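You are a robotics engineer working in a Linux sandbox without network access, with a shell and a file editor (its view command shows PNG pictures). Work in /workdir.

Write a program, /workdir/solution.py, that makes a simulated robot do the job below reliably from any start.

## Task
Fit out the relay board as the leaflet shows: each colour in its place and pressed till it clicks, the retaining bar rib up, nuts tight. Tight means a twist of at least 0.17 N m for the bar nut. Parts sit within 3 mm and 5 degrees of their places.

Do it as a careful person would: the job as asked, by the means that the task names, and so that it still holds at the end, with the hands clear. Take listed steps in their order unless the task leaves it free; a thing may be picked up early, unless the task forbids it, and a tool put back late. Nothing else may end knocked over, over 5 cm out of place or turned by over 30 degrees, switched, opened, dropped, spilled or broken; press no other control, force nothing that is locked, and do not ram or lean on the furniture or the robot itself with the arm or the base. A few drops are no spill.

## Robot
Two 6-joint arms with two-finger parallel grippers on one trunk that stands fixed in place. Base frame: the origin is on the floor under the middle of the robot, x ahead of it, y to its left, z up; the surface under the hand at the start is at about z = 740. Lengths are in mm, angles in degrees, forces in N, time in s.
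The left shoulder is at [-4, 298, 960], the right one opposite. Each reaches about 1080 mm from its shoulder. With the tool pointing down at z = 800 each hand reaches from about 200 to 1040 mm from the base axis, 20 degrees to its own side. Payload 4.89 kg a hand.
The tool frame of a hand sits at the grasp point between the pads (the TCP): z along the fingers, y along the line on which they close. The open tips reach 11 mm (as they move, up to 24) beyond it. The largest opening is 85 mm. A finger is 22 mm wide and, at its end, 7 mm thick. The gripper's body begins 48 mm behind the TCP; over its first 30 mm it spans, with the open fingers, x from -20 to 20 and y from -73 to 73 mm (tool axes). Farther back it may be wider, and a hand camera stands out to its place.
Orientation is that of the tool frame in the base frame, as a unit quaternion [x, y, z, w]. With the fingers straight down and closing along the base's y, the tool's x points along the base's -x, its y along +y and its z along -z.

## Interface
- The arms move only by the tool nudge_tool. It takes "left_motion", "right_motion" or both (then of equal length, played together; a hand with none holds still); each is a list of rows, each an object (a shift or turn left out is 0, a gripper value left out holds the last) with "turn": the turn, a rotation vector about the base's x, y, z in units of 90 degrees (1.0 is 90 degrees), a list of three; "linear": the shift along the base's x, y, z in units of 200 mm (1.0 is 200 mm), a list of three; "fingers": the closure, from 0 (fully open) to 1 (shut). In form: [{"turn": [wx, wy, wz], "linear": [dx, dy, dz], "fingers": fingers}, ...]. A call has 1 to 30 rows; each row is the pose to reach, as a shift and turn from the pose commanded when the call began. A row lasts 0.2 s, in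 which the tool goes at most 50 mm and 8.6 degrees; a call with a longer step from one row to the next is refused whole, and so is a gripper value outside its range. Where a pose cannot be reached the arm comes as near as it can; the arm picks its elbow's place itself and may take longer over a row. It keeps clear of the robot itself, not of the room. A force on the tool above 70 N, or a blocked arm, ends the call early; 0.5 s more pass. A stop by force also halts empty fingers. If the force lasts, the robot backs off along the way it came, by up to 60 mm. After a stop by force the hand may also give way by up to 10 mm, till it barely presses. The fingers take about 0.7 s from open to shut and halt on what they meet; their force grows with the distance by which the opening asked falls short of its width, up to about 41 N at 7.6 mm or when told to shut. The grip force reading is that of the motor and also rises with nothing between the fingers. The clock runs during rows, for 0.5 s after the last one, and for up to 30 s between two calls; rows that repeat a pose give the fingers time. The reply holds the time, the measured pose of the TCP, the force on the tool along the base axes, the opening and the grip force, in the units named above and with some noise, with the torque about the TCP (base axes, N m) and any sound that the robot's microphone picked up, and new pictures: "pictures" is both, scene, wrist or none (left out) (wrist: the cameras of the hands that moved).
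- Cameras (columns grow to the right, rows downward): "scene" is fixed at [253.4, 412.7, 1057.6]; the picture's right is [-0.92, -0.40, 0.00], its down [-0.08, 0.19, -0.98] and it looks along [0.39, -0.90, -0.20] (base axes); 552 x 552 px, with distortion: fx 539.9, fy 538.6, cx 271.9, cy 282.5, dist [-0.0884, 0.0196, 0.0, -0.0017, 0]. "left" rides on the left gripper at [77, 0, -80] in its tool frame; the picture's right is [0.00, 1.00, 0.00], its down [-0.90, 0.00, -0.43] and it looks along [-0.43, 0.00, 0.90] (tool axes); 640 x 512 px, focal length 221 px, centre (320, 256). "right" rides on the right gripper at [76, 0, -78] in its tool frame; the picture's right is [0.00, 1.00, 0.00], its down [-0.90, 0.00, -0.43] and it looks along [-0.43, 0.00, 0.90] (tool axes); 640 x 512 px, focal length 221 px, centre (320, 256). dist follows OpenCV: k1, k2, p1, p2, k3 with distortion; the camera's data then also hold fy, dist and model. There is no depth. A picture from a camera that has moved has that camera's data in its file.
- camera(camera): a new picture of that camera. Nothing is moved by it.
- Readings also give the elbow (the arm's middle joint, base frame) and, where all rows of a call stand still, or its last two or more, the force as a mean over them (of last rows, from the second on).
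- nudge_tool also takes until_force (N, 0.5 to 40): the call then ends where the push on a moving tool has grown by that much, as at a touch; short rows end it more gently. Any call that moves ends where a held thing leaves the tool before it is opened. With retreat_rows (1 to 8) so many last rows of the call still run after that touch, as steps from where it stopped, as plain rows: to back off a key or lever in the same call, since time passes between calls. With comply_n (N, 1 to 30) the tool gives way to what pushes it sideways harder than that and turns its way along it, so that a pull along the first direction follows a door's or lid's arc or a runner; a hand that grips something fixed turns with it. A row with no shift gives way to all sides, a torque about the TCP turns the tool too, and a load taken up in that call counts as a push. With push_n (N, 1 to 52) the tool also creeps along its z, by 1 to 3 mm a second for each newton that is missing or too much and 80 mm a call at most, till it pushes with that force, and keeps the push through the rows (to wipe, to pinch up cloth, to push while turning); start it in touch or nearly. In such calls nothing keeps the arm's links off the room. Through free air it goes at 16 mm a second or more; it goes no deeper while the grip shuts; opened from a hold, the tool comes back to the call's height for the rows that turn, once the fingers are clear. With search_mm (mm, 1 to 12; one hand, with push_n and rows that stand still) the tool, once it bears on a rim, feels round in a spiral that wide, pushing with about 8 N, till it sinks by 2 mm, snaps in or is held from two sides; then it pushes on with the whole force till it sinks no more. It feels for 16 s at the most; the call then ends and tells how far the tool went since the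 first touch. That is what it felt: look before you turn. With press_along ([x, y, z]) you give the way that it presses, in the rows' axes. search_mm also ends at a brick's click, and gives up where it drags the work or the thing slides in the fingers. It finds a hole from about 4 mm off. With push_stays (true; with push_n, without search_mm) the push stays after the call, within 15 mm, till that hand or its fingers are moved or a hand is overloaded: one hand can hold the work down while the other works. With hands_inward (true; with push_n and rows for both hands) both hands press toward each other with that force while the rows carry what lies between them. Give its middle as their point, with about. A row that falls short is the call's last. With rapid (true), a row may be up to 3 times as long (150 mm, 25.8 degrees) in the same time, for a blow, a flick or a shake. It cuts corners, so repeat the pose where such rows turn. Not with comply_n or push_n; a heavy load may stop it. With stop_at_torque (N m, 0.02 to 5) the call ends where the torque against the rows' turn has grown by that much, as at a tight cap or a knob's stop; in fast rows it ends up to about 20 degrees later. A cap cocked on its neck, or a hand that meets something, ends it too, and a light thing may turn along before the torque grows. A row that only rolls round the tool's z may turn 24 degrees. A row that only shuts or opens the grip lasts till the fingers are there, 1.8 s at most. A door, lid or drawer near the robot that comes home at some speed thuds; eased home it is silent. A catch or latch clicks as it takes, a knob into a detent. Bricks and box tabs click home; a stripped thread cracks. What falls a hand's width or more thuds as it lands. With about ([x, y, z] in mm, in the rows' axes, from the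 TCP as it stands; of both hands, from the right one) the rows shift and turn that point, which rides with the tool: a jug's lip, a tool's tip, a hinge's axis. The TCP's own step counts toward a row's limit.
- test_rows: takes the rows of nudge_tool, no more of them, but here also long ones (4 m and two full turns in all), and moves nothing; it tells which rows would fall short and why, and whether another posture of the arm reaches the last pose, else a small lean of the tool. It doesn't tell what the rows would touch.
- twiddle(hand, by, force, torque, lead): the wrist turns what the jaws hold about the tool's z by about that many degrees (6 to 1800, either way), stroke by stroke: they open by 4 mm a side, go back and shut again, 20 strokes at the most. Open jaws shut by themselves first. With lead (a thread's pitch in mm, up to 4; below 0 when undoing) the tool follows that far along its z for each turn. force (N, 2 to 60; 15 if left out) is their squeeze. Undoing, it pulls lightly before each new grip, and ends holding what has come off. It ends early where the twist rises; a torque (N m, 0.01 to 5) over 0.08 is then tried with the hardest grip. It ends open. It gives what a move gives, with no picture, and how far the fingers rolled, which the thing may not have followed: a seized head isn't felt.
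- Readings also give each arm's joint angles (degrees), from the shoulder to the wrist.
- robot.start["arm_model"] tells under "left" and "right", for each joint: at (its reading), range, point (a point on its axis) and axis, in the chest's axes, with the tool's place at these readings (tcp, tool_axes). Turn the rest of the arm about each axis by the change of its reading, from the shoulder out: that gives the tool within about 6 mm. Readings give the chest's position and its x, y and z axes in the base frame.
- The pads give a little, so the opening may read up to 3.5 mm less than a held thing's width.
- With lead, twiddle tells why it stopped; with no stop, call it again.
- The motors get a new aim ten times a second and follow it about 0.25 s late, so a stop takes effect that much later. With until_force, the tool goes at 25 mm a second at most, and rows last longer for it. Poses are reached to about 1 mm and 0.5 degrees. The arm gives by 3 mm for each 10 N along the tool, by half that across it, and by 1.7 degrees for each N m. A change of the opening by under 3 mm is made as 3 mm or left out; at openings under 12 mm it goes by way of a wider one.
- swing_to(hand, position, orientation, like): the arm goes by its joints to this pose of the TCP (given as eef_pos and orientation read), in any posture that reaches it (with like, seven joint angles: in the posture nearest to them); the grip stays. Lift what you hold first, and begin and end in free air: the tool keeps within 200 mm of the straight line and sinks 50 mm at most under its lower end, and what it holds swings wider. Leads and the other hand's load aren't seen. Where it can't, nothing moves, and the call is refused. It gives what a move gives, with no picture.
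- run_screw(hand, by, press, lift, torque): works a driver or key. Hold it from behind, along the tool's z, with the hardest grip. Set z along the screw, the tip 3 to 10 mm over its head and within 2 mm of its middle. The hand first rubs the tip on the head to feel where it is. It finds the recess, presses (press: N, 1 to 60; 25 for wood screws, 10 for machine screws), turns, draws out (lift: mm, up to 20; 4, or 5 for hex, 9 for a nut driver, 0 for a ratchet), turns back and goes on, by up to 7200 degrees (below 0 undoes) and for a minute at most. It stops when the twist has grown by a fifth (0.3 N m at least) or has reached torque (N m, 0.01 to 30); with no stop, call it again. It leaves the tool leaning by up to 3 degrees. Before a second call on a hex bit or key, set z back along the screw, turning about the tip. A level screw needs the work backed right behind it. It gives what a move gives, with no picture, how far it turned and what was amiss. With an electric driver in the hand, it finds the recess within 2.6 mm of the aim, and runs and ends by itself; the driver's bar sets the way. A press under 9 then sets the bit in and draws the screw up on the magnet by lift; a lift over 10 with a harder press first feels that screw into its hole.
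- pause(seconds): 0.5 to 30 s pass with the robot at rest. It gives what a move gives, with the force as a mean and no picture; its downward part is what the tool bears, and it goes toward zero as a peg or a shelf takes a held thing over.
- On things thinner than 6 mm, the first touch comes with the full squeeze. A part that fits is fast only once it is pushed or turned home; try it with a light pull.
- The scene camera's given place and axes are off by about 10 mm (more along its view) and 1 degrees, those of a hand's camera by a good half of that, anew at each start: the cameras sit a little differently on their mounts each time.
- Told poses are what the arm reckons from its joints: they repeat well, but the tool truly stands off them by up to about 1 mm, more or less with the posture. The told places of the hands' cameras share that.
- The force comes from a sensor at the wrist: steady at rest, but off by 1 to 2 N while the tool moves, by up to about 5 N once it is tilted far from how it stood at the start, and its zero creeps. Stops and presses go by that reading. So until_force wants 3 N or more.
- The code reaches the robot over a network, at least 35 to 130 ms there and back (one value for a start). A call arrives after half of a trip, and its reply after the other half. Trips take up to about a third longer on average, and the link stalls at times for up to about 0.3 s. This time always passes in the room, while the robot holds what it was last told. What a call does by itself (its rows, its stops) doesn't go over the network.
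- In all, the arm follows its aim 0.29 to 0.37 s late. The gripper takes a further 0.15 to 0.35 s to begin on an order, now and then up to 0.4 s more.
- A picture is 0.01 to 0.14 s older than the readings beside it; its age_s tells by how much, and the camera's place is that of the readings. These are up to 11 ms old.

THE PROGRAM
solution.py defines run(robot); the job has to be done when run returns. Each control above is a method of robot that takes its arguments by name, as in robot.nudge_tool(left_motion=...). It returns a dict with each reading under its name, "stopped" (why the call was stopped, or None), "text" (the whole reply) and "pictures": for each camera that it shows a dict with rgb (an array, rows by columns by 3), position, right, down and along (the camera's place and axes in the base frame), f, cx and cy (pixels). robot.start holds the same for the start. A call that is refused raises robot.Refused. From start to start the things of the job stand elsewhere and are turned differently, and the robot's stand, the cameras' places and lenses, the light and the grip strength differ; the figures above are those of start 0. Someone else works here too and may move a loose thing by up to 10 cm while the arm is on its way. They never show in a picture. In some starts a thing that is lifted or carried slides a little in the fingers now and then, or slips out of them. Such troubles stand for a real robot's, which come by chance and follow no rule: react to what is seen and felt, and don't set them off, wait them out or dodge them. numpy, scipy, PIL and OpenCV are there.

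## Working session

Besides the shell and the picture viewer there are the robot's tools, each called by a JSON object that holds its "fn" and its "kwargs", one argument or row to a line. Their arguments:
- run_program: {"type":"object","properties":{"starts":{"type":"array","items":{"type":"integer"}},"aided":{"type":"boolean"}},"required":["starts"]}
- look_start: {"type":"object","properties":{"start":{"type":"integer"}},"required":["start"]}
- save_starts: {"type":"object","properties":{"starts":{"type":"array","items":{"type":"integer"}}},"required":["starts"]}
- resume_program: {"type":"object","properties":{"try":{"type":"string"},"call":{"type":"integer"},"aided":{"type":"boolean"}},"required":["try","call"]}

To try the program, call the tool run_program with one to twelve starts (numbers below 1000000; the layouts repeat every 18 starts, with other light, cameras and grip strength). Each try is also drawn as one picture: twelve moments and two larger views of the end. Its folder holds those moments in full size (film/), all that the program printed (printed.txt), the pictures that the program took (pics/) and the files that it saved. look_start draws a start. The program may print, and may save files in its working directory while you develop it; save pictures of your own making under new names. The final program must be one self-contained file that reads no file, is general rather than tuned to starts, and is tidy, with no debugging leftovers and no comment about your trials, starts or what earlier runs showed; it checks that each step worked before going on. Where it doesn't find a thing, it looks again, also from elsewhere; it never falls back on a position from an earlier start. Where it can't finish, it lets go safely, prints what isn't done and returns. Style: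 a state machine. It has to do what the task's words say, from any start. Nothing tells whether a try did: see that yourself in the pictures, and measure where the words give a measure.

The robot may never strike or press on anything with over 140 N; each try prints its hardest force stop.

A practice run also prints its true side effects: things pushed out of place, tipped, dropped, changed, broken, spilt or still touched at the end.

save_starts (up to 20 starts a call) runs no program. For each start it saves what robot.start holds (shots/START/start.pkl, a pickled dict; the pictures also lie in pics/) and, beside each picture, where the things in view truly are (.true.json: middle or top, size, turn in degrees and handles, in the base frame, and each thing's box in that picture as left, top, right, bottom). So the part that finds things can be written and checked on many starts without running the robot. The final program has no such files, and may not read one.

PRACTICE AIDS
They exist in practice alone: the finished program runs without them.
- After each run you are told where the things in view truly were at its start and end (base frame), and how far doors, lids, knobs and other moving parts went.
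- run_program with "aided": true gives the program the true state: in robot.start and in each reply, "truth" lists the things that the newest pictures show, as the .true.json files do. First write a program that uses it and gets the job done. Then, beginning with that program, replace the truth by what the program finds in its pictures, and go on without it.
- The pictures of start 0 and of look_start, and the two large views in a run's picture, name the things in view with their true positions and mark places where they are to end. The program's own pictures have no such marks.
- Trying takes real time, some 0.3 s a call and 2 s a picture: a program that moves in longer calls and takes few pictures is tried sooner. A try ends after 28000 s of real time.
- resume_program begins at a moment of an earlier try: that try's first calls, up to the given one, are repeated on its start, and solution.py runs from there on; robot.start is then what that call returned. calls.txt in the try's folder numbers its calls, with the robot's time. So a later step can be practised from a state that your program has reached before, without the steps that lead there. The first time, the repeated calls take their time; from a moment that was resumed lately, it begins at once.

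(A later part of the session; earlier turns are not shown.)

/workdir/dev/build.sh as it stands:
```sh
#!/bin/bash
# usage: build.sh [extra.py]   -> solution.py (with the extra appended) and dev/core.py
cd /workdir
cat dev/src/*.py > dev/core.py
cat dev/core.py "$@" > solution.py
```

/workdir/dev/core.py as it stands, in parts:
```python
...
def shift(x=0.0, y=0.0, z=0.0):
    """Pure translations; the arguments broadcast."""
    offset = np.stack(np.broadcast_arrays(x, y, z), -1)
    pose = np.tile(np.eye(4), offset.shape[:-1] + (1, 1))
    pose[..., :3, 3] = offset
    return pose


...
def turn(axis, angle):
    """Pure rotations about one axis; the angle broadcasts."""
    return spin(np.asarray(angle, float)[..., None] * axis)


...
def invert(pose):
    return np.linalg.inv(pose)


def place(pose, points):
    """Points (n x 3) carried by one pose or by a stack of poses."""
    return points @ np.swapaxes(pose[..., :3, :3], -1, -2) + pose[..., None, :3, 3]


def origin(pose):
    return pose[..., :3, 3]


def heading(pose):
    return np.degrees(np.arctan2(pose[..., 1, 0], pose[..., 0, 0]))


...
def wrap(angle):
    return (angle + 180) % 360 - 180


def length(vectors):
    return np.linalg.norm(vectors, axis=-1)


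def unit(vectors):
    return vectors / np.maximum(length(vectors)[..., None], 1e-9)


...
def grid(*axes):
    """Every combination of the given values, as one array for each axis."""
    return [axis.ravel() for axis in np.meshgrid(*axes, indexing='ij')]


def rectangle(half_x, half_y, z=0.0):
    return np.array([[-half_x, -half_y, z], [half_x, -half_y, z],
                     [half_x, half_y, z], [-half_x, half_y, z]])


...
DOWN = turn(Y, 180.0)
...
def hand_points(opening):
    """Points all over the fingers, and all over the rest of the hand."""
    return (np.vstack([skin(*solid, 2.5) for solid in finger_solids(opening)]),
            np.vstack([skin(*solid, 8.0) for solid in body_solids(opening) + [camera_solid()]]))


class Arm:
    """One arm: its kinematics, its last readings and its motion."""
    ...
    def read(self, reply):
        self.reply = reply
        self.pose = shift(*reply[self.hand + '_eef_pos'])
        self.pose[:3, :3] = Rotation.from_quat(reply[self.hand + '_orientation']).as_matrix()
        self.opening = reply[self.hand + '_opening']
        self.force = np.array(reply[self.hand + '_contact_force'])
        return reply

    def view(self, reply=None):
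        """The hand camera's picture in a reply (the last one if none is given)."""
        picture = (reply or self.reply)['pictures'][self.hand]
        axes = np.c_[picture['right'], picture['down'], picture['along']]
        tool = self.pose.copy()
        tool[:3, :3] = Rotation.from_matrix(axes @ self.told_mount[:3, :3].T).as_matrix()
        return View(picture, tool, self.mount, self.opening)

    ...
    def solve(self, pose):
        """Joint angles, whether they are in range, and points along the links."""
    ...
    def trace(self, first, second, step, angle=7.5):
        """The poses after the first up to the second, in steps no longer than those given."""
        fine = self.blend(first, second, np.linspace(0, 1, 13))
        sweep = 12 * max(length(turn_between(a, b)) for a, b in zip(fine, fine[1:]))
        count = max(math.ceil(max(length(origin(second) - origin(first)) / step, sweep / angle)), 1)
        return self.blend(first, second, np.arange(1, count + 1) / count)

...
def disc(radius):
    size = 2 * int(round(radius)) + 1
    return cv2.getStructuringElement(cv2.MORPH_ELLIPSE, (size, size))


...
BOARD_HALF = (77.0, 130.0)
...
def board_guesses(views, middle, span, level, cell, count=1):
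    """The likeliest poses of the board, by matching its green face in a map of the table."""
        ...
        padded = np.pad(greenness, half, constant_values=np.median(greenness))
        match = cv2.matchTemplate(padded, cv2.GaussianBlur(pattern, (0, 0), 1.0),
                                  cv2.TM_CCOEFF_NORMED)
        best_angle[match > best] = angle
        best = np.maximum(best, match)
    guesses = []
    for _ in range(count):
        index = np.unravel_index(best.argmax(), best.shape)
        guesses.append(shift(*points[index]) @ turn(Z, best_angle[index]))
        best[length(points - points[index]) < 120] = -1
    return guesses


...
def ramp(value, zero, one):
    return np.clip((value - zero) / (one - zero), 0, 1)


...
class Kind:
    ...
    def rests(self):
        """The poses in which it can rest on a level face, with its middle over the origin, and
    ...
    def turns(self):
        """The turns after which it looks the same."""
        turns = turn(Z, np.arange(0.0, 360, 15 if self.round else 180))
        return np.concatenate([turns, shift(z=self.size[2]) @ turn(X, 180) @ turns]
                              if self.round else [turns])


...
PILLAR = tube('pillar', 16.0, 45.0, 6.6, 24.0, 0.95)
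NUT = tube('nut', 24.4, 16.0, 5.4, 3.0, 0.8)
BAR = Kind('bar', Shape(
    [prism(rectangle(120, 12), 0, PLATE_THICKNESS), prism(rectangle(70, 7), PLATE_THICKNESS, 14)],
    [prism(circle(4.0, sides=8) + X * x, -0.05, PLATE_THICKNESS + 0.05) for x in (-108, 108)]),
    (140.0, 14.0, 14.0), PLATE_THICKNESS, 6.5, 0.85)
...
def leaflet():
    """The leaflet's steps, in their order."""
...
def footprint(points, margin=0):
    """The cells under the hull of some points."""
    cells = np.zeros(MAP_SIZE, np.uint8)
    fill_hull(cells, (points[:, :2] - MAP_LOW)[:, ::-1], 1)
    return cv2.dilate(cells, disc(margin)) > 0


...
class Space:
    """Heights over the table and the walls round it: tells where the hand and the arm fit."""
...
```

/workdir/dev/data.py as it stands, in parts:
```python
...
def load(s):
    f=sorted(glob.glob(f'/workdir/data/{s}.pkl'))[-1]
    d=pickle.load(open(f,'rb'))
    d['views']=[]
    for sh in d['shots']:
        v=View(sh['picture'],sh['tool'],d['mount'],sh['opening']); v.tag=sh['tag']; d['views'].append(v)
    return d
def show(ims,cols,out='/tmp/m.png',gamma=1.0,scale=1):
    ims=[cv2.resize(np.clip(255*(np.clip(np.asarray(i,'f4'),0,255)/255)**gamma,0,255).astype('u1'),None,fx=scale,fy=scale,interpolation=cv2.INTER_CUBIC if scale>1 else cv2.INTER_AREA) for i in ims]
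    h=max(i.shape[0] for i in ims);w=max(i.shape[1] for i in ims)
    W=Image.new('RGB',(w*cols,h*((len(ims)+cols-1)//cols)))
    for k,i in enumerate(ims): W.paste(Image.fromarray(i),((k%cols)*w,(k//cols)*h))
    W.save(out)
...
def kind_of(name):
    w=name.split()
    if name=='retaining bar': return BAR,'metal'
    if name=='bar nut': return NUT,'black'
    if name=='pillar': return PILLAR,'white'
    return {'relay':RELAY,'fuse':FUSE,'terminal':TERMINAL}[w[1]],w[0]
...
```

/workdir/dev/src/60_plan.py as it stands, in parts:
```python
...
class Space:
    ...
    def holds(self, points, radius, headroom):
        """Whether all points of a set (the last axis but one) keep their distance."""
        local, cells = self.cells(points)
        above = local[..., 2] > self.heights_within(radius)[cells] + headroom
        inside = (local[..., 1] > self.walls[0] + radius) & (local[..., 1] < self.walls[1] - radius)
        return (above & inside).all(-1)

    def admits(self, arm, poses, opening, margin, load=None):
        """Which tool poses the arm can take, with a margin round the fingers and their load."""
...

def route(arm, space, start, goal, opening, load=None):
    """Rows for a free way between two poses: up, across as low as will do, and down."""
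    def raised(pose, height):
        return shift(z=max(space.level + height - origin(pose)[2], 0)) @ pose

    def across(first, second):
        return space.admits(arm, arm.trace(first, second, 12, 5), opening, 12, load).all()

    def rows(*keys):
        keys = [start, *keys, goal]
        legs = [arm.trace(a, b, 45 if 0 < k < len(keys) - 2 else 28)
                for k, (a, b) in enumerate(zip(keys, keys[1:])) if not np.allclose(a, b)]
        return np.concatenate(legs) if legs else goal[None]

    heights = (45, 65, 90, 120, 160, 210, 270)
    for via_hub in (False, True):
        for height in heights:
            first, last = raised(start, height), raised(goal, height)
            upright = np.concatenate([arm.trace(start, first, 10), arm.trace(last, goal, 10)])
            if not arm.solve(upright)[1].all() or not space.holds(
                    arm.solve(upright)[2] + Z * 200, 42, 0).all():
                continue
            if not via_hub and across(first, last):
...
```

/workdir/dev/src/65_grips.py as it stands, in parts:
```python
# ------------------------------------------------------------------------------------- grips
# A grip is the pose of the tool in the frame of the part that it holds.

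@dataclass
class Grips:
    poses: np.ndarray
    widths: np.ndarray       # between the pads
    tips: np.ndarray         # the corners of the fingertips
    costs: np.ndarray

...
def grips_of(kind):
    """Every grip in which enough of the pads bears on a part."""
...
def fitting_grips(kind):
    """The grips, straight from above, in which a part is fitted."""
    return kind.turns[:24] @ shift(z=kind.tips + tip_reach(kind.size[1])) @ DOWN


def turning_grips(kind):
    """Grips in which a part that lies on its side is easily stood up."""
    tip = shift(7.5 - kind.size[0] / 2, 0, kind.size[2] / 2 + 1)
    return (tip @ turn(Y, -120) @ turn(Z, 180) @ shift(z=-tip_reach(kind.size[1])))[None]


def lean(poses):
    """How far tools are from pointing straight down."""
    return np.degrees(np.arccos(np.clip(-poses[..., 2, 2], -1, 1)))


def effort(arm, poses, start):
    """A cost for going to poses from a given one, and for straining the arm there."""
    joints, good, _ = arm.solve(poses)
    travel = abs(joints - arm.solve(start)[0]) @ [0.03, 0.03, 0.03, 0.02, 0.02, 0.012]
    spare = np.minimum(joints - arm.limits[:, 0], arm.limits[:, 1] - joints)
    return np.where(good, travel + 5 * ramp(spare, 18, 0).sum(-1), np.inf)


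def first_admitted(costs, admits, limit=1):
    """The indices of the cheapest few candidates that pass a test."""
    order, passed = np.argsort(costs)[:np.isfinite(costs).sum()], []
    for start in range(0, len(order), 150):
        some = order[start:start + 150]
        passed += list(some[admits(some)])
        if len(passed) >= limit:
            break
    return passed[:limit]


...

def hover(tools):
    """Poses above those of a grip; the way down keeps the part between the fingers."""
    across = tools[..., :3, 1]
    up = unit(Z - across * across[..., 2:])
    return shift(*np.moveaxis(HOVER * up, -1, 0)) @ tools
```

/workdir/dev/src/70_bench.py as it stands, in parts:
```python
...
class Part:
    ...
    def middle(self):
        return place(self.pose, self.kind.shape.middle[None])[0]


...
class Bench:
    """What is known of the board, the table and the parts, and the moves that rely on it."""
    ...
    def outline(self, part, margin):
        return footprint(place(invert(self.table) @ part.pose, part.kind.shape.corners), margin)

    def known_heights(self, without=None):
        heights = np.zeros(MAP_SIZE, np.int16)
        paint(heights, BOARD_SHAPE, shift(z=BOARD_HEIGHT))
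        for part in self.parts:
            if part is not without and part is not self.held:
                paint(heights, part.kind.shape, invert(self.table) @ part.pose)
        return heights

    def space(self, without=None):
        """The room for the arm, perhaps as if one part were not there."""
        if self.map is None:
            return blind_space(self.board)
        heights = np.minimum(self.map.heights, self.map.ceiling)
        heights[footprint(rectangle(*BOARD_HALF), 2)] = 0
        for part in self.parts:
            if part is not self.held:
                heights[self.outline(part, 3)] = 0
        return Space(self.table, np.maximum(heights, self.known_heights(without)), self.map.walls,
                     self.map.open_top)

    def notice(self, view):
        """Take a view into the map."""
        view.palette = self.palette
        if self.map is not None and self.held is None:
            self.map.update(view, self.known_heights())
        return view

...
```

```bash
cd /workdir && python3 - <<'E'
p='dev/src/65_grips.py'; s=open(p).read()
s=s.replace('''# A grip is the pose of the tool in the frame of the part that it holds.

''','''# A grip is the pose of the tool in the frame of the part that it holds.

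HOVER = 48.0             # how far above a grip the hand stops to look
ROOMY, NARROW, TIGHT = (8.0, 3.0), (5.0, 2.0), (3.0, 1.0)    # gap to each pad, and margin round it
IN_SOCKET = (4.0, 1.5)


''')
s=s.replace("(tip @ turn(Y, -120) @ turn(Z, 180) @ shift","(tip @ turn(Y, -120) @ shift")
i=s.index("@dataclass\nclass Plan:")
s=s[:i]+'''def hover(tools):
    """Poses above those of a grip; the way down keeps the part between the fingers."""
    across = tools[..., :3, 1]
    up = unit(Z - across * across[..., 2:])
    return shift(*np.moveaxis(HOVER * up, -1, 0)) @ tools


@dataclass
class Plan:
    """How to take a part, and where to put it: in its place, or on the table for another grip."""
    grip: np.ndarray
    width: float
    room: tuple
    target: np.ndarray
    final: bool

    @property
    def opening(self):
        return self.width + 2 * self.room[0]


class Planner:
    """Finds grips for one part, and spots to put it down, among everything else."""

    def __init__(self, arm, space, kind):
        self.arm, self.space, self.kind = arm, space, kind

    def takes(self, tools, width, room):
        """Which tool poses leave room to come down open, to shut and to look from above."""
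        opening, margin = width + 2 * room[0], room[1]
        good = self.space.admits(self.arm, tools, opening, margin)
        good[good] = self.space.admits(self.arm, tools[good], width, margin)
        good[good] = self.space.admits(self.arm, hover(tools[good]), opening, margin)
        return good

    def plan(self, pose, goal, rooms):
        """The shortest way on for a part; without a goal it is only moved aside."""
        ways = [functools.partial(self.by_way_of_table, pose, True)]
        if goal is not None:
            ways.insert(0, functools.partial(self.direct, pose, goal))
        if not self.kind.round and self.kind is not BAR:
            ways.append(functools.partial(self.by_way_of_table, pose, False))
        return next(filter(None, (way(room) for way in ways for room in rooms)), None)

    def direct(self, pose, goal, room):
        grips, width = fitting_grips(self.kind), self.kind.size[1]
        if self.kind.round:
            grips = np.concatenate([grips, self.kind.turns[-1] @ grips])
        tools = pose @ grips
        costs = effort(self.arm, tools, self.arm.pose)
        costs[lean(tools) > (55 if self.kind is BAR else 3)] = np.inf
        for k in admitted(costs, lambda some: self.takes(tools[some], width, room), 3):
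            target = self.fitting_pose(goal, grips[k], tools[k])
            if target is not None:
                return Plan(grips[k], width, room, target, True)
        return None

    def fitting_pose(self, goal, grip, start):
        """Of the like poses of a part in its place, the one that suits a grip best."""
        targets = goal @ self.kind.turns
        tools = targets @ grip
        costs = effort(self.arm, tools, start)
        costs[lean(tools) > 12] = np.inf
        if self.kind is NUT:
            costs += abs(self.arm.solve(tools)[0][:, 5]) / 10
        best = admitted(costs, lambda some: self.takes(tools[some], self.kind.size[1], IN_SOCKET))
        return targets[best[0]] if best else None

    def by_way_of_table(self, pose, upright, room):
        grips = grips_of(self.kind)
        rest = self.kind.rests[0 if upright else 1][0]
        now = (grips.tips @ pose[2, :3] + pose[2, 3]).min(1) - self.space.level
        later = (grips.tips @ rest[2, :3] + rest[2, 3]).min(1)
        leans = np.array([lean(pose @ grips.poses), lean(rest @ grips.poses)])
        able = ((now > 1.9) & (later > 2.4) & (leans < 72).all(0)
                & (abs((rest @ grips.poses)[:, 2, 1]) < 0.1))
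        poses, widths, tools = grips.poses[able], grips.widths[able], pose @ grips.poses[able]
        costs = (grips.costs[able] + ((leans[:, able] / 30) ** 2).sum(0)
                 + effort(self.arm, tools, self.arm.pose))

        def takes(some):
            good = np.zeros(len(some), bool)
            for width in np.unique(widths[some]):
                same = widths[some] == width
                good[same] = self.takes(tools[some[same]], width, room)
            return good

        for _ in range(6):
            best = admitted(costs, takes)
            if not best:
                return None
            grip, width = poses[best[0]], widths[best[0]]
            target = self.spot(upright, grip, width, pose @ grip)
            if target is not None:
                return Plan(grip, width, room, target, False)
            alike = abs(poses[:, :3, :3] - grip[:3, :3]).max((1, 2)) < 0.01
            costs[alike | (costs < costs[best[0]])] = np.inf
        return None

    def spot(self, upright, grip, width, start):
        """A pose on bare table for a held part, from which it can be taken on."""
        kind, space = self.kind, self.space
        rest = kind.rests[0 if upright else 1][0]
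        next_grips = fitting_grips(kind)[::4 if kind.round else 1] if upright else turning_grips(kind)
        x, y, yaw = grid(np.arange(-200.0, 180, 20), np.arange(-400.0, 400, 20), np.arange(0.0, 360, 15))
        poses = space.table @ shift(x, y) @ turn(Z, yaw) @ rest
        room = space.room(place(poses, kind.shape.surface[::7] if kind is BAR else kind.shape.corners))
        poses, room = poses[room > 12], room[room > 12]
        costs = (effort(self.arm, poses @ grip, start) + 12 * ramp(room, 42, 12)
                 + np.min([effort(self.arm, poses @ g, start) for g in next_grips], 0)
                 + length(origin(poses) - origin(start)) / 50
                 + length(origin(poses) - origin(space.table)) / 120)

        def takes(some):
            good = self.takes(poses[some] @ grip, width, ROOMY)
            good[good] = np.any([self.takes(poses[some[good]] @ g, kind.size[1], ROOMY)
                                 for g in next_grips], 0)
            return good

        best = admitted(costs, takes)
        return poses[best[0]] if best else None
'''
s=s.replace("def first_admitted(","def admitted(")
open(p,'w').write(s)
p='dev/src/70_bench.py'; s=open(p).read()
s=s.replace("first_admitted(","admitted(").replace("return place(self.pose, self.kind.shape.middle[None])[0]","return self.kind.middle(self.pose)")
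open(p,'w').write(s)
p='dev/src/60_plan.py'; s=open(p).read()
old=s[s.index("    def across(first, second):"):s.index("    def rows(*keys):")]
new='''    def across(first, second):
        poses = arm.trace(first, second, 12, 5)
        carried = [hand_points(round(opening))[0][::13] for opening in openings]
        lowest = place(poses, np.vstack(carried + ([] if load is None else [load[::5]])))[..., 2].min()
        return lowest > space.level + PILLAR.size[2] + 3 and all(
            space.admits(arm, poses, opening, 12, load).all() for opening in openings)

'''
s=s.replace(old,new).replace("def route(arm, space, start, goal, opening, load=None):","def route(arm, space, start, goal, openings, load=None):")
s=s.replace("heights = (45, 65, 90, 120, 160, 210, 270)","heights = (75, 95, 120, 160, 210, 270)")
open(p,'w').write(s)
E
dev/build.sh
cat > dev/plan_test.py <<'E'
from data import *
import sys,types
for s in map(int,sys.argv[1:]):
    e=pickle.load(open(f'/workdir/data/det{s}.pkl','rb'))
    robot=types.SimpleNamespace(start=pickle.load(open(f'/workdir/shots/{s}/start.pkl','rb')))
    arm=Arm(robot,e['hand']); arm.mount=load(s)['mount']; b=Bench(arm,e['board']); b.map=e['map0']
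    arm.pose=b.board@shift(z=200)@DOWN
    for n,ps in e['res'].items(): b.parts+=[Part(*kind_of(n),p) for p in ps]
    out=[];t0=time.time()
    def go(pose,ops,load=None,without=None):
        w=route(arm,b.space(),arm.pose,pose,ops,load)
        if w is None: out.append('NOWAY')
        arm.pose=pose; return 0 if w is None else len(w)
    def do(part,plan):
        tool=part.pose@plan.grip
        n=go(hover(tool),[plan.opening]); b.held=part; b.map.heights[b.outline(part,3)]=0
        n+=go(hover(plan.target@plan.grip),[plan.width],place(invert(plan.grip),part.kind.shape.surface))
        b.held=None; part.pose=plan.target; part.fitted=plan.final
        tag={ROOMY:'',NARROW:'n',TIGHT:'T'}[plan.room]
        if plan.final: out.append('F'+tag)
        else: out.append(f"{'S' if abs(plan.target[2,2])>.9 else 'L'}{tag}({lean(tool):.0f},{lean(plan.target@plan.grip):.0f},w{plan.width:.0f})")
        if n>60: out.append(f'[{n}]')
    bar=[p for p in b.parts if p.kind is BAR][0]
    if (b.outline(bar,0)&footprint(rectangle(*BOARD_HALF))).any():
        plan=Planner(arm,b.space(bar),BAR).plan(bar.pose,None,(ROOMY,NARROW,TIGHT))
        out.append('bar aside:')
        if plan: do(bar,plan)
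        else: out.append('NONE')
    for step in leaflet():
        out.append('|'+step.kind.name[0])
        for k in range(4):
            cands=[p for p in b.parts if p.kind is step.kind and p.colour==step.colour and not p.fitted]
            cands.sort(key=lambda p:length(p.middle-origin(arm.pose)))
            for rooms in ((ROOMY,NARROW),(TIGHT,)):
                for part in cands:
                    plan=Planner(arm,b.space(part),part.kind).plan(part.pose,b.board@step.place,rooms)
                    if plan: break
                if plan: break
            if not plan:
                out.append(f'NONE@{place(invert(b.table),part.middle[None])[0].round()}'); part.fitted=True; b.map.heights[b.outline(part,3)]=0; part.pose=b.board@step.place; break
            do(part,plan)
            if plan.final: break
    print(s,' '.join(out),round(time.time()-t0),flush=True)
E
(dev/py dev/plan_test.py 0 1 2 > /tmp/a.txt 2>&1 &  dev/py dev/plan_test.py 9 15 7 > /tmp/b.txt 2>&1; wait); cat /tmp/a.txt /tmp/b.txt
```

```text
0 |r L(0,0,w41) S(30,60,w28) F |r S(30,60,w28) [72] F |r L(0,0,w41) S(40,50,w28) F |r S(20,70,w28) F |f S(20,70,w25) F |f L(10,10,w27) S(20,70,w25) F |f S(20,70,w25) F |t S(20,70,w23) F |t L(0,0,w23) S(20,70,w23) F |t L(0,0,w24) S(20,70,w23) F |t L(10,10,w24) S(20,70,w23) F |p F |p F |b F |n S(10,10,w24) F |n F 30
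1 bar aside: S(7,0,w14) |r S(30,60,w28) F |r L(0,0,w41) S(40,50,w28) F |r S(20,70,w28) F |r NONE@[108.  97.  10.] |f L(10,10,w25) S(20,70,w25) F |f S(20,70,w25) F |f S(20,70,w25) F |t S(20,70,w23) F |t L(0,0,w23) S(20,70,w23) F |t L(0,0,w24) S(20,70,w23) F |t L(10,10,w24) S(20,70,w23) F |p S(0,0,w16) F |p F |b F |n F |n S(20,20,w24) F 37
2 |r S(70,20,w28) F |r L(0,0,w28) S(40,50,w28) F |r S(40,50,w28) F |r NONE@[122. -40.  10.] |f S(50,40,w25) F |f S(20,70,w25) F |f L(10,10,w25) S(20,70,w25) F |t S(20,70,w23) F |t S(20,70,w23) F |t L(0,0,w24) S(20,70,w23) F |t NONE@[ 125. -224.    8.] |p S(30,30,w16) F |p S(30,30,w16) F |b F |n F |n S(20,20,w24) F 27
9 bar aside: NONE |r L(0,0,w41) S(40,50,w28) F |r L(0,0,w28) S(30,60,w28) F |r S(30,60,w28) F |r NONE@[223. 293.  10.] |f S(20,70,w25) F |f Sn(40,50,w25) F |f S(20,70,w25) F |t Sn(20,70,w23) F |t L(0,0,w24) S(20,70,w23) F |t S(30,60,w23) F |t NONE@[ -83. -376.    8.] |p F |p F |b NONE@[ -32. -142.   10.] |n F |n F 22
15 bar aside: S(0,0,w14) |r S(40,50,w28) F |r S(20,70,w28) F |r S(20,70,w28) F |r L(40,40,w28) S(20,70,w28) F |f S(20,70,w25) F |f S(50,40,w25) F |f S(50,40,w25) F |t Ln(20,20,w23) S(20,70,w23) F |t S(20,70,w23) F |t S(50,40,w23) F |t NONE@[-194. -300.    8.] |p F |p Fn |b F |n F |n S(0,0,w24) F 36
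7 |r L(0,0,w41) S(40,50,w28) F |r L(10,10,w41) S(40,50,w28) F |r L(0,0,w41) S(40,50,w28) F |r L(0,0,w41) S(30,60,w28) F |f S(20,70,w25) F |f L(0,0,w27) S(20,70,w25) F |f L(0,0,w25) S(20,70,w25) F |t L(0,0,w24) S(20,70,w23) F |t L(0,0,w23) S(20,70,w23) F |t S(20,70,w23) F |t L(0,0,w24) S(20,70,w23) F |p F |p F |b F |n F |n S(20,20,w24) F 34
```

```bash
cd /workdir && cat > dev/showmap.py <<'E'
from data import *
import sys,types
ims=[]
for a in sys.argv[1:]:
    s,key=a.split(':'); s=int(s)
    e=pickle.load(open(f'/workdir/data/det{s}.pkl','rb'))
    robot=types.SimpleNamespace(start=pickle.load(open(f'/workdir/shots/{s}/start.pkl','rb')))
    arm=Arm(robot,e['hand']); b=Bench(arm,e['board']); b.map=e[key]
    for n,ps in e['res'].items(): b.parts+=[Part(*kind_of(n),p) for p in ps]
    H=b.space().heights
    im=cv2.applyColorMap(np.clip(H*4,0,255).astype('u1'),cv2.COLORMAP_TURBO)[...,::-1].copy(); im[H==0]=255
    for p in b.parts:
        o=b.outline(p,0); im[o&~ndimage.binary_erosion(o)]=0
    ims.append(im[140:740,80:1050][::-1,::-1])
show(ims,2)
E
dev/py dev/showmap.py 0:map0 0:map 9:map0 9:map
```

```text
(no output)
```

View /tmp/m.png

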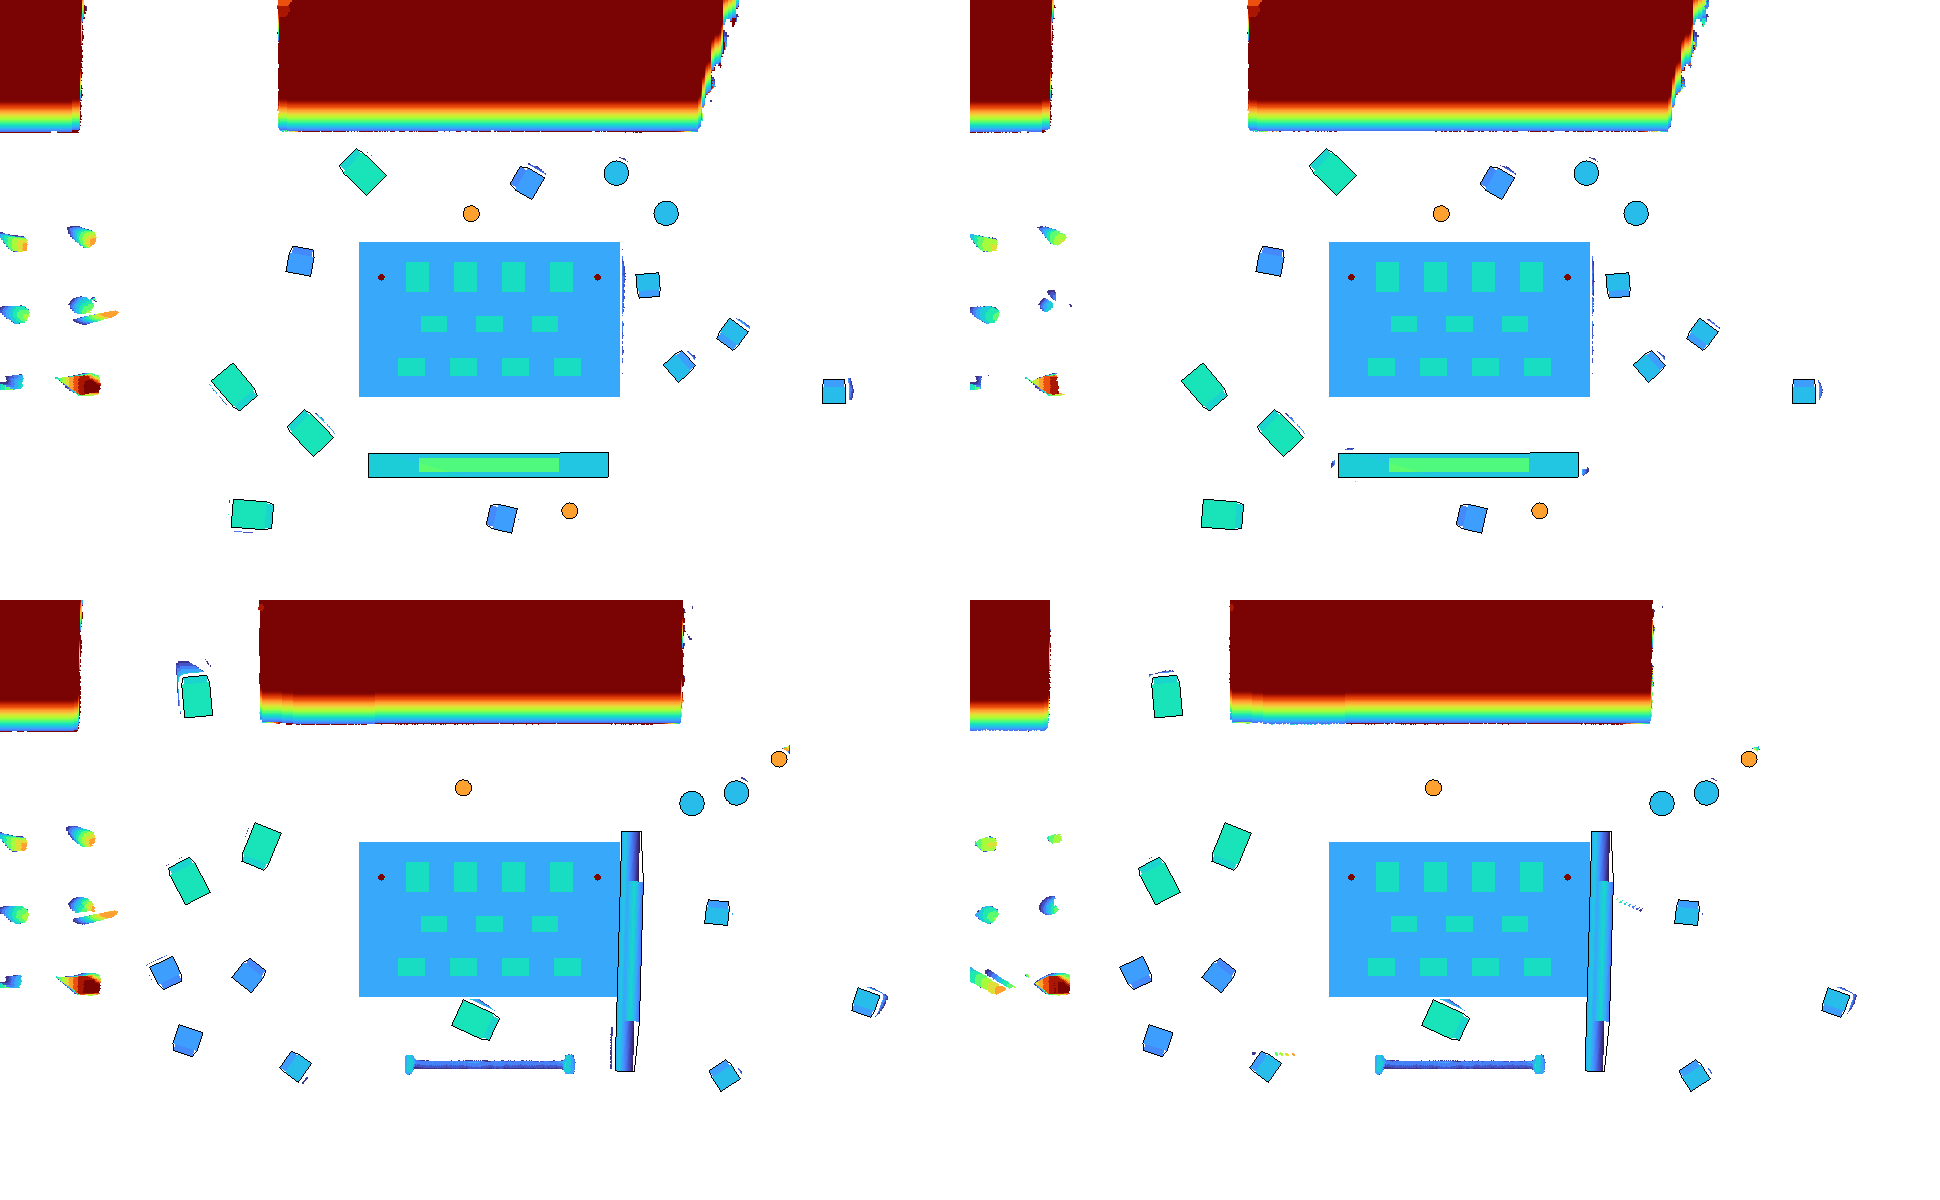

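```bash
cd /workdir && python3 - <<'E'
p='dev/src/70_bench.py'; s=open(p).read()
old=s[s.index("        heights = np.minimum(self.map.heights, self.map.ceiling)"):s.index("    def notice(")]
new='''        heights = np.minimum(self.map.heights, self.map.ceiling)
        covered = footprint(rectangle(*BOARD_HALF), 3)
        for part in self.parts:
            if part is not self.held:
                covered |= self.outline(part, 3)
        heights[covered] = 0
        fringe = cv2.dilate(covered.astype(np.uint8), disc(12)) > 0
        heights = np.where(fringe, cv2.morphologyEx(heights, cv2.MORPH_OPEN, disc(4)),
                           cv2.morphologyEx(heights, cv2.MORPH_OPEN, disc(2)))
        return Space(self.table, np.maximum(heights, self.known_heights(without)), self.map.walls,
                     self.map.open_top)

'''
s=s.replace(old,new); open(p,'w').write(s)
E
dev/build.sh; sed -i "s/b.map.heights\[b.outline(part,3)\]=0/b.map.heights[b.outline(part,8)]=0/g" dev/plan_test.py
(dev/py dev/plan_test.py 0 1 2 3 4 5 6 7 8 > /tmp/a.txt 2>&1 &  dev/py dev/plan_test.py 9 10 11 12 13 14 15 16 17 > /tmp/b.txt 2>&1; wait); cat /tmp/a.txt /tmp/b.txt | sed 's/ F |/|/g; s/,w[0-9]*//g'
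```

```text
0 |r S(30,60)|r S(30,60)|r S(40,50)|r S(30,60)|f S(20,70)|f S(20,70)|f S(20,70)|t S(20,70)|t L(0,0) S(20,70)|t L(0,0) S(20,70)|t S(20,70)|p|p|b|n|n F 23
1 bar aside: S(7,0) |r S(20,70)|r L(0,0) S(40,50)|r S(20,70)|r S(30,60)|f L(0,0) S(20,70)|f S(20,70)|f S(20,70)|t S(20,70)|t L(0,0) S(20,70)|t S(20,70)|t L(0,0) S(20,70)|p|p NOWAY|b|n|n S(20,20) F 30
2 |r L(0,0) S(20,70)|r L(0,0) S(40,50)|r S(40,50)|r S(40,50)|f S(50,40)|f S(20,70)|f S(20,70)|t S(20,70)|t S(20,70)|t L(0,0) S(20,70)|t NONE@[ 125. -224.    8.] |p S(20,20)|p S(30,30)|b|n|n S(20,20) F 27
3 |r S(30,60)|r S(20,70)|r L(0,0) S(40,50)|r S(40,50)|f S(20,70)|f L(0,0) S(20,70)|f S(20,70)|t Ln(0,0) S(20,70)|t S(20,70)|t L(0,0) S(20,70)|t L(0,0) S(20,70)|p|p|b|n|n F 25
4 |r S(40,50)|r S(40,50)|r S(30,60)|r S(30,60)|f S(20,70)|f S(20,70)|f S(20,70)|t S(20,70)|t L(0,0) S(20,70)|t L(0,0) S(20,70)|t S(20,70)|p|p|b|n|n F 20
5 |r S(30,60)|r S(30,60)|r L(50,50) [84] S(40,50)|r S(30,60)|f S(20,70)|f S(20,70)|f L(0,0) S(20,70)|t L(0,0) S(20,70)|t S(20,70) [66]|t L(0,0) S(20,70)|t L(20,20) S(20,70) [73]|p|p|b|n|n F 22
6 |r L(0,0) S(40,50)|r S(30,60)|r S(30,60)|r S(40,50)|f S(20,70)|f S(20,70)|f S(20,70)|t L(0,0) S(20,70)|t S(20,70)|t S(20,70)|t S(20,70)|p|p|b NONE@[-167.  -81.   13.] |n|n F 21
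7 |r S(40,50)|r S(30,60)|r S(30,60)|r S(30,60)|f S(20,70)|f S(20,70)|f S(20,70)|t L(0,0) S(20,70)|t L(0,0) S(20,70)|t S(20,70)|t L(0,0) S(20,70)|p|p|b|n|n S(20,20) F 27
8 |r S(30,60)|r S(40,50)|r S(30,60)|r S(40,50)|f Sn(50,40)|f S(20,70)|f S(20,70)|t L(10,10) S(20,70)|t S(30,60)|t Ln(0,0) S(30,60)|t S(20,70)|p|p|b|n|n S(20,20) F 26
9 bar aside: NONE |r L(0,0) S(40,50)|r S(20,70)|r S(30,60)|r S(40,50)|f S(20,70)|f L(10,10) S(20,70)|f S(20,70)|t S(20,70)|t S(20,70)|t S(20,70)|t L(10,10) S(20,70)|p|p|b NONE@[ -32. -142.   10.] |n|n F 27
10 |r S(40,50)|r S(30,60)|r S(40,50)|r S(30,60)|f Sn(20,70)|f S(20,70)|f S(20,70)|t L(0,0) S(20,70)|t S(20,70)|t Sn(20,70)|t S(20,70)|p|p|b|n|n F 21
11 bar aside: S(16,0) |r S(40,50)|r S(20,70)|r S(30,60)|r S(40,50)|f S(20,70)|f S(20,70)|f S(20,70)|t S(30,60)|t S(20,70)|t S(20,70)|t L(0,0) S(20,70)|p|p|b|n|n F 24
12 |r L(0,0) S(30,60)|r S(40,50)|r S(40,50)|r S(20,70)|f S(20,70) [68]|f S(20,70)|f S(20,70)|t S(20,70)|t S(20,70)|t S(20,70)|t S(20,70)|p|p|b|n|n F 20
13 |r L(20,20) S(40,50)|r S(40,50)|r S(40,50)|r S(40,50)|f S(20,70)|f S(20,70)|f S(20,70)|t S(20,70)|t L(0,0) S(20,70)|t Sn(20,70)|t L(0,0) S(20,70)|p|p|b|n|n F 23
14 |r S(40,50)|r S(40,50)|r L(10,10) S(40,50)|r S(40,50)|f L(0,0) S(20,70)|f L(0,0) S(20,70)|f S(20,70)|t S(50,40)|t S(20,70)|t S(20,70)|t L(10,10) S(20,70)|p|p|b|n|n F 27
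15 bar aside: S(0,0) |r S(40,50)|r S(40,50)|r S(20,70)|r S(20,70)|f S(20,70)|f S(50,40)|f S(50,40)|t L(0,0) S(20,70)|t S(20,70)|t S(50,40)|t S(20,70)|p|p|b|n|n S(0,0) F 29
16 bar aside: S(1,0) |r S(30,60)|r S(20,70)|r S(40,50)|r S(20,70)|f Ln(0,0) S(20,70)|f S(20,70)|f S(20,70)|t L(10,10) S(20,70)|t S(20,70)|t L(0,0) S(20,70)|t S(20,70)|p|p|b|n|n F 26
17 |r L(0,0) S(40,50)|r L(0,0) S(30,60)|r S(40,50)|r S(40,50)|f Sn(20,70)|f S(20,70)|f S(30,60)|t S(20,70)|t S(20,70)|t L(30,30) S(20,70)|t LT(0,0) S(30,60)|p|p|b NONE@[-169.  -53.    8.] |n|n F 30
```

```bash
cd /workdir && dev/py dev/showmap.py 2:map0 6:map0 17:map0 1:map0; cat > dev/dbg.py <<'E'
from data import *
import sys,types
def setup(s,key='map0'):
    e=pickle.load(open(f'/workdir/data/det{s}.pkl','rb'))
    robot=types.SimpleNamespace(start=pickle.load(open(f'/workdir/shots/{s}/start.pkl','rb')))
    arm=Arm(robot,e['hand']); arm.mount=load(s)['mount']; b=Bench(arm,e['board']); b.map=e[key]
    arm.pose=b.board@shift(z=200)@DOWN
    for n,ps in e['res'].items(): b.parts+=[Part(*kind_of(n),p) for p in ps]
    return arm,b,robot
if __name__=='__main__':
    for s in (6,9,17):
        arm,b,_=setup(s); bar=b.parts[0]; L=invert(b.table)@bar.pose
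        print(s,origin(L),L[:3,:3],'low',place(L,BAR.shape.corners)[:,2].min(), [ (t['centre'],t['size'],t['yaw']) for t in load(s)['truth'] if 'retain' in t['name']])
    arm,b,robot=setup(2)
    print(origin(b.board),arm.shoulder)
    for p in b.parts: print(p.kind.name,p.colour,p.middle,length((p.middle-arm.shoulder)[:2]).round(),length((p.middle-Arm(robot,'right').shoulder)[:2]).round())
E
dev/py dev/dbg.py
```

```text
6 [-162.22  -80.71    7.56] [[ 0.04 -0.72 -0.69]
 [ 1.    0.03  0.03]
 [ 0.   -0.69  0.72]] low -0.8359502309200408 [([513.0, -391.0, 753.0], [240.0, 24.0, 14.0], -92.0)]
9 [ -31.69 -136.7     5.05] [[ 1.    0.02 -0.02]
 [-0.03  0.64 -0.76]
 [ 0.    0.76  0.64]] low -4.3403701336471165 [([599.0, -453.0, 753.0], [240.0, 24.0, 14.0], -2.0)]
17 [-167.78  -52.58    1.24] [[ 0.13 -0.99 -0.11]
 [ 0.99  0.13 -0.  ]
 [ 0.01 -0.11  0.99]] low -1.832933055605808 [([512.0, -363.0, 749.0], [240.0, 24.0, 14.0], 83.0)]
[806.31 296.59 754.53] [ 59.9 419.9 959.9]
bar metal [703.12 194.33 760.36] 682.0 890.0
relay orange [641.16 167.58 751.03] 634.0 827.0
relay orange [921.12 354.56 751.03] 864.0 1158.0
nut black [739.3   93.89 748.58] 754.0 852.0
nut black [995.76 108.36 748.58] 986.0 1075.0
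terminal green [780.21  51.14 748.53] 809.0 861.0
terminal green [664.45 415.3  748.53] 605.0 1031.0
terminal green [1052.76  226.58  748.53] 1012.0 1185.0
terminal grey [879.03 147.84 748.53] 863.0 997.0
pillar white [1028.43  189.81  763.08] 995.0 1145.0
pillar white [1018.8   271.31  763.08] 970.0 1182.0
relay blue [848.68 420.41 751.03] 789.0 1153.0
relay blue [540.07 332.15 751.03] 488.0 892.0
fuse brown [637.45 614.42 747.03] 609.0 1185.0
fuse red [690.53 479.45 747.03] 633.0 1099.0
fuse yellow [623.07 372.77 747.03] 565.0 973.0
```

View /tmp/m.png

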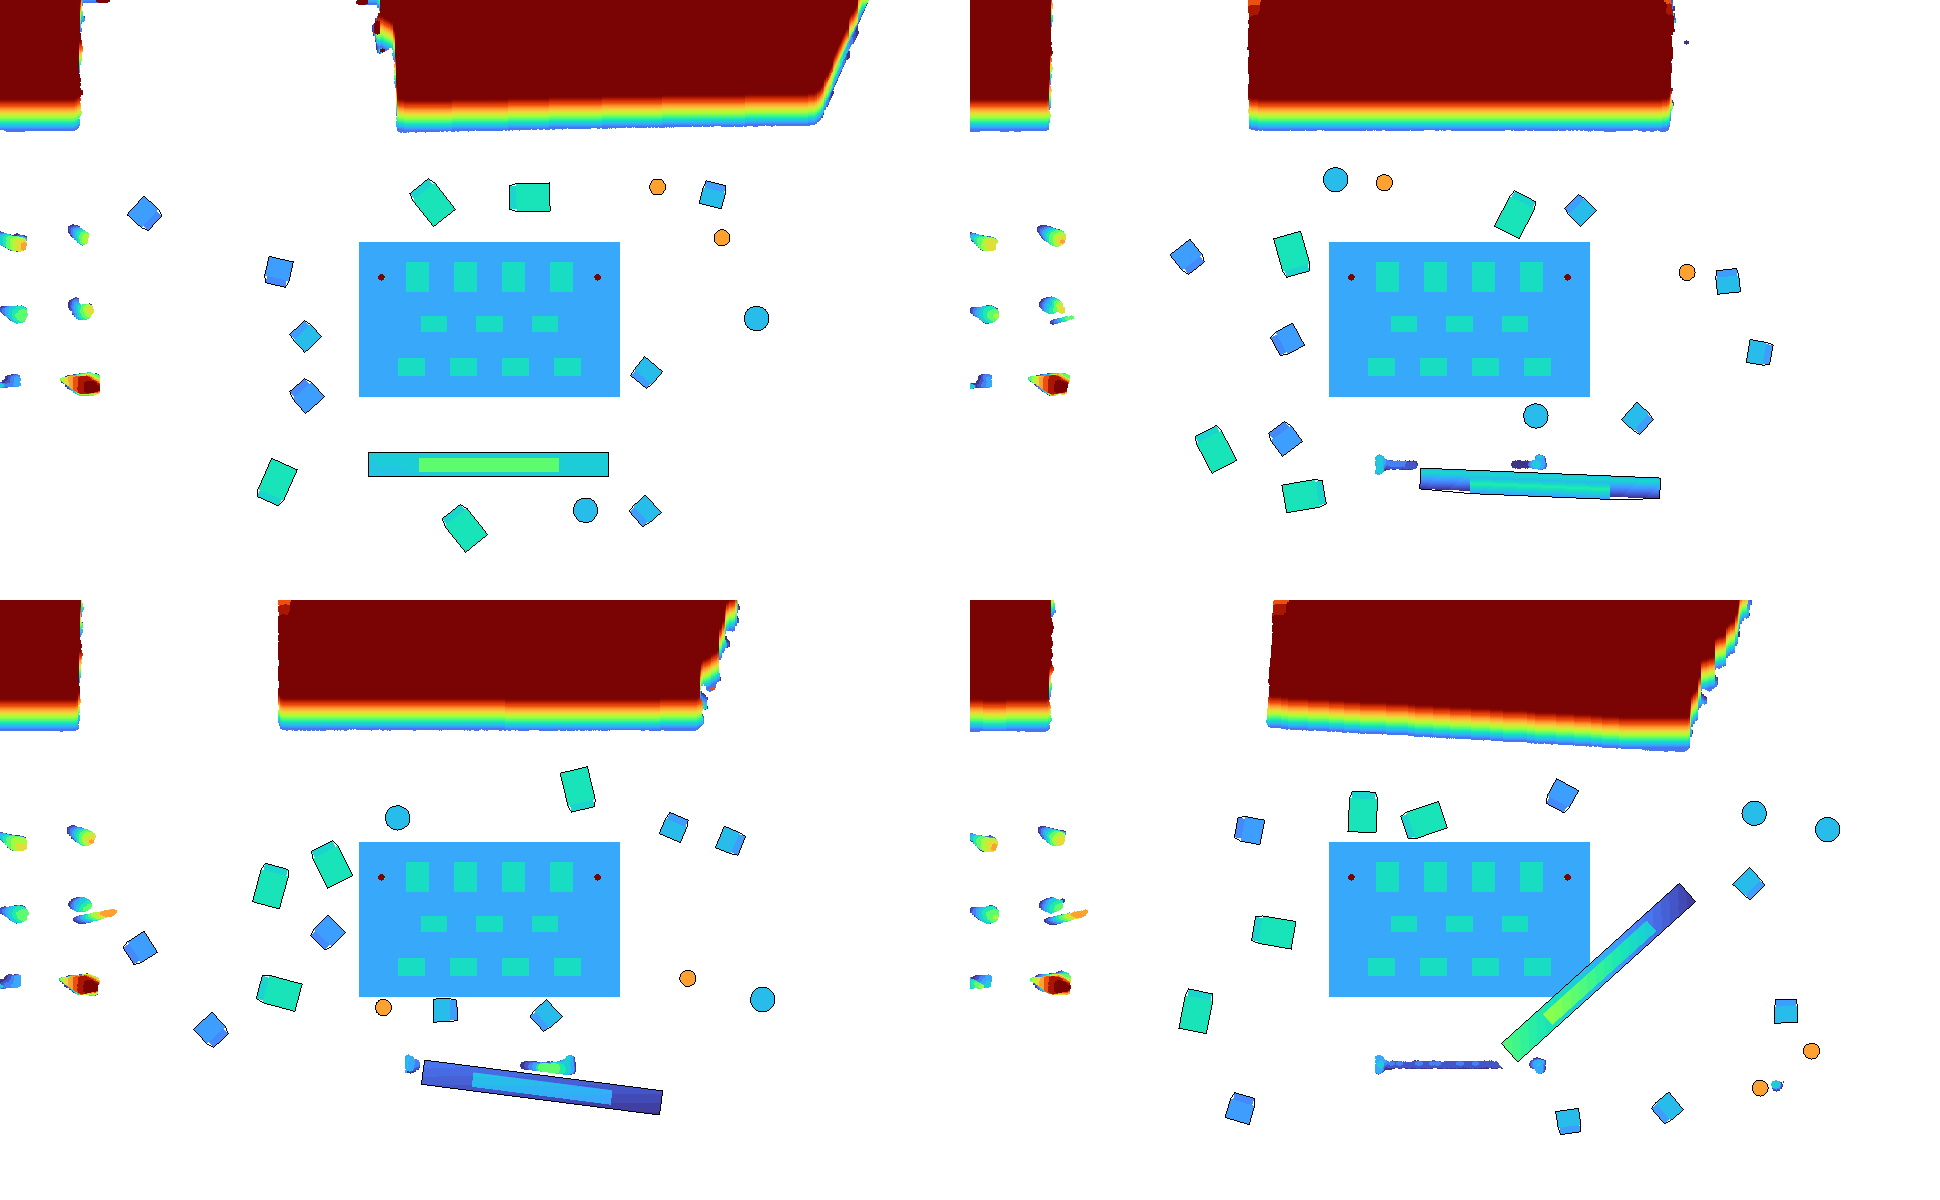

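```bash
cd /workdir && cat > dev/bg.py <<'E'
from data import *
import types,core,inspect
src=inspect.getsource(core.board_guesses).replace("guesses.append(shift(*points[index]) @ turn(Z, best_angle[index]))","guesses.append((shift(*points[index]) @ turn(Z, best_angle[index]),best[index]))")
exec(src,core.__dict__)
for s in list(range(18))+[18,19,20,38,1000,1001]:
    robot=types.SimpleNamespace(start=pickle.load(open(f'/workdir/shots/{s}/start.pkl','rb')))
    arms=[Arm(robot,h) for h in('right','left')]
    g=core.board_guesses([a.view() for a in arms],(650,0),750,754,5.0,2)
    b=load(s%18)['board']
    print(s,[(round(float(q),2),round(float(length(origin(p)-origin(b)))),round(float(wrap(heading(p)-heading(b))))) for p,q in g],origin(b).round(),heading(b).round(), origin(arms[0].pose).round(),origin(arms[1].pose).round())
E
dev/py dev/bg.py; cat runs/013_start0/printed.txt | cut -c1-420 | tail -22
```

```text
0 [(0.77, 11, 0), (0.42, 399, -90)] [ 679. -361.  752.] -0.0 [ 535. -604. 1042.] [ 561.    7. 1015.]
1 [(0.72, 2, 0), (0.51, 820, -90)] [ 630. -361.  753.] -0.0 [ 406. -496. 1066.] [ 381.  -73. 1110.]
2 [(0.74, 12, 0), (0.47, 334, -45)] [806. 297. 752.] 45.0 [ 474.    5. 1116.] [ 506.  405. 1043.]
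3 [(0.8, 5, 0), (0.49, 424, -90)] [ 630. -311.  752.] 0.0 [ 476. -433. 1027.] [ 471.  -56. 1118.]
4 [(0.81, 2, 0), (0.42, 427, 90)] [ 630. -311.  752.] -0.0 [ 446. -522. 1074.] [ 466.  -86. 1034.]
5 [(0.63, 6, 0), (0.5, 573, -15)] [ 831. -311.  750.] 0.0 [ 565. -455. 1078.] [ 560.  -16. 1042.]
6 [(0.78, 2, 0), (0.52, 820, -90)] [ 680. -311.  752.] 0.0 [ 484. -485. 1073.] [ 474.  -21. 1112.]
7 [(0.57, 8, 5), (0.56, 406, 90)] [ 730. -310.  751.] 0.0 [ 403. -601. 1055.] [ 474.  -25. 1118.]
8 [(0.83, 2, 0), (0.5, 714, 0)] [ 630. -310.  752.] -0.0 [ 478. -478. 1104.] [ 558.  -58. 1046.]
9 [(0.86, 3, 0), (0.45, 421, -90)] [ 630. -311.  752.] -0.0 [ 452. -531. 1070.] [ 560.   29. 1015.]
10 [(0.81, 3, -5), (0.45, 445, 0)] [ 731. -361.  751.] -0.0 [ 566. -513. 1041.] [ 560.  -27. 1060.]
11 [(0.82, 6, 0), (0.49, 349, -90)] [ 630. -311.  752.] -0.0 [ 457. -478. 1050.] [ 560.   16. 1052.]
12 [(0.78, 14, 0), (0.49, 769, 0)] [ 630. -311.  752.] -0.0 [ 580. -548. 1106.] [ 560.   -6. 1057.]
13 [(0.78, 11, 0), (0.53, 820, -90)] [ 730. -310.  753.] 0.0 [ 577. -431. 1058.] [ 473.   36. 1100.]
14 [(0.79, 2, 0), (0.58, 429, 0)] [ 630. -360.  752.] 0.0 [ 554. -525. 1064.] [ 560.    8. 1092.]
15 [(0.68, 7, -180), (0.55, 429, -90)] [ 631. -360.  752.] -0.0 [ 436. -467. 1063.] [ 558.  -52. 1084.]
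16 [(0.76, 13, 0), (0.5, 713, 5)] [ 630. -311.  752.] -0.0 [ 354. -494. 1056.] [ 603.  -40. 1013.]
17 [(0.82, 1, 0), (0.49, 386, 90)] [ 680. -309.  754.] 0.0 [ 485. -413. 1052.] [ 560.  -11. 1041.]
18 [(0.78, 11, 0), (0.51, 808, -90)] [ 679. -361.  752.] -0.0 [ 450. -588. 1023.] [ 469.  -68. 1105.]
19 [(0.84, 2, 0), (0.51, 446, -5)] [ 630. -361.  753.] -0.0 [ 481. -530. 1118.] [ 556.  -67. 1038.]
20 [(0.68, 4, 0), (0.48, 311, 0)] [806. 297. 752.] 45.0 [ 556.  -72. 1049.] [ 607.  481. 1097.]
38 [(0.6, 9, -180), (0.48, 320, 90)] [806. 297. 752.] 45.0 [ 556.  -72. 1018.] [ 571.  529. 1060.]
1000 [(0.87, 7, 0), (0.5, 824, 90)] [ 731. -361.  751.] -0.0 [ 456. -473. 1024.] [ 560.   14. 1073.]
1001 [(0.79, 7, 5), (0.48, 442, -35)] [ 630. -311.  752.] -0.0 [ 509. -501. 1034.] [ 560.  -19. 1054.]
twiddle [ 720.7 -468.1  834.5] [0.4 0.2 0.4] [0.   0.09 0.  ] open 36.0 | ['fingers rolled: 1070.0', 'strokes: 7']
407.2 154.2 ['stopped', 'text', 'clock', 'fingers rolled', 'strokes', 'pictures']
['fingers rolled: 1070.0', 'strokes: 7']
twiddle [ 721.2 -468.2  833.3] [0.5 0.2 0.6] [0.   0.07 0.03] open 35.1 | ['fingers rolled: 900.0', 'strokes: 6']
470.1 153.8 ['stopped', 'text', 'clock', 'fingers rolled', 'strokes', 'pictures']
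['fingers rolled: 900.0', 'strokes: 6']
twiddle [ 721.2 -468.3  832.6] [ 0.5 -0.1  0.5] [0.01 0.09 0.01] open 35.1 | ['fingers rolled: 203.0', 'strokes: 4', 'stopped: the twist at the wrist rose to the torque asked for']
505.1 16.8 ['stopped', 'text', 'clock', 'fingers rolled', 'strokes', 'pictures']
['fingers rolled: 203.0', 'strokes: 4', 'stopped: the twist at the wrist rose to the torque asked for']
```

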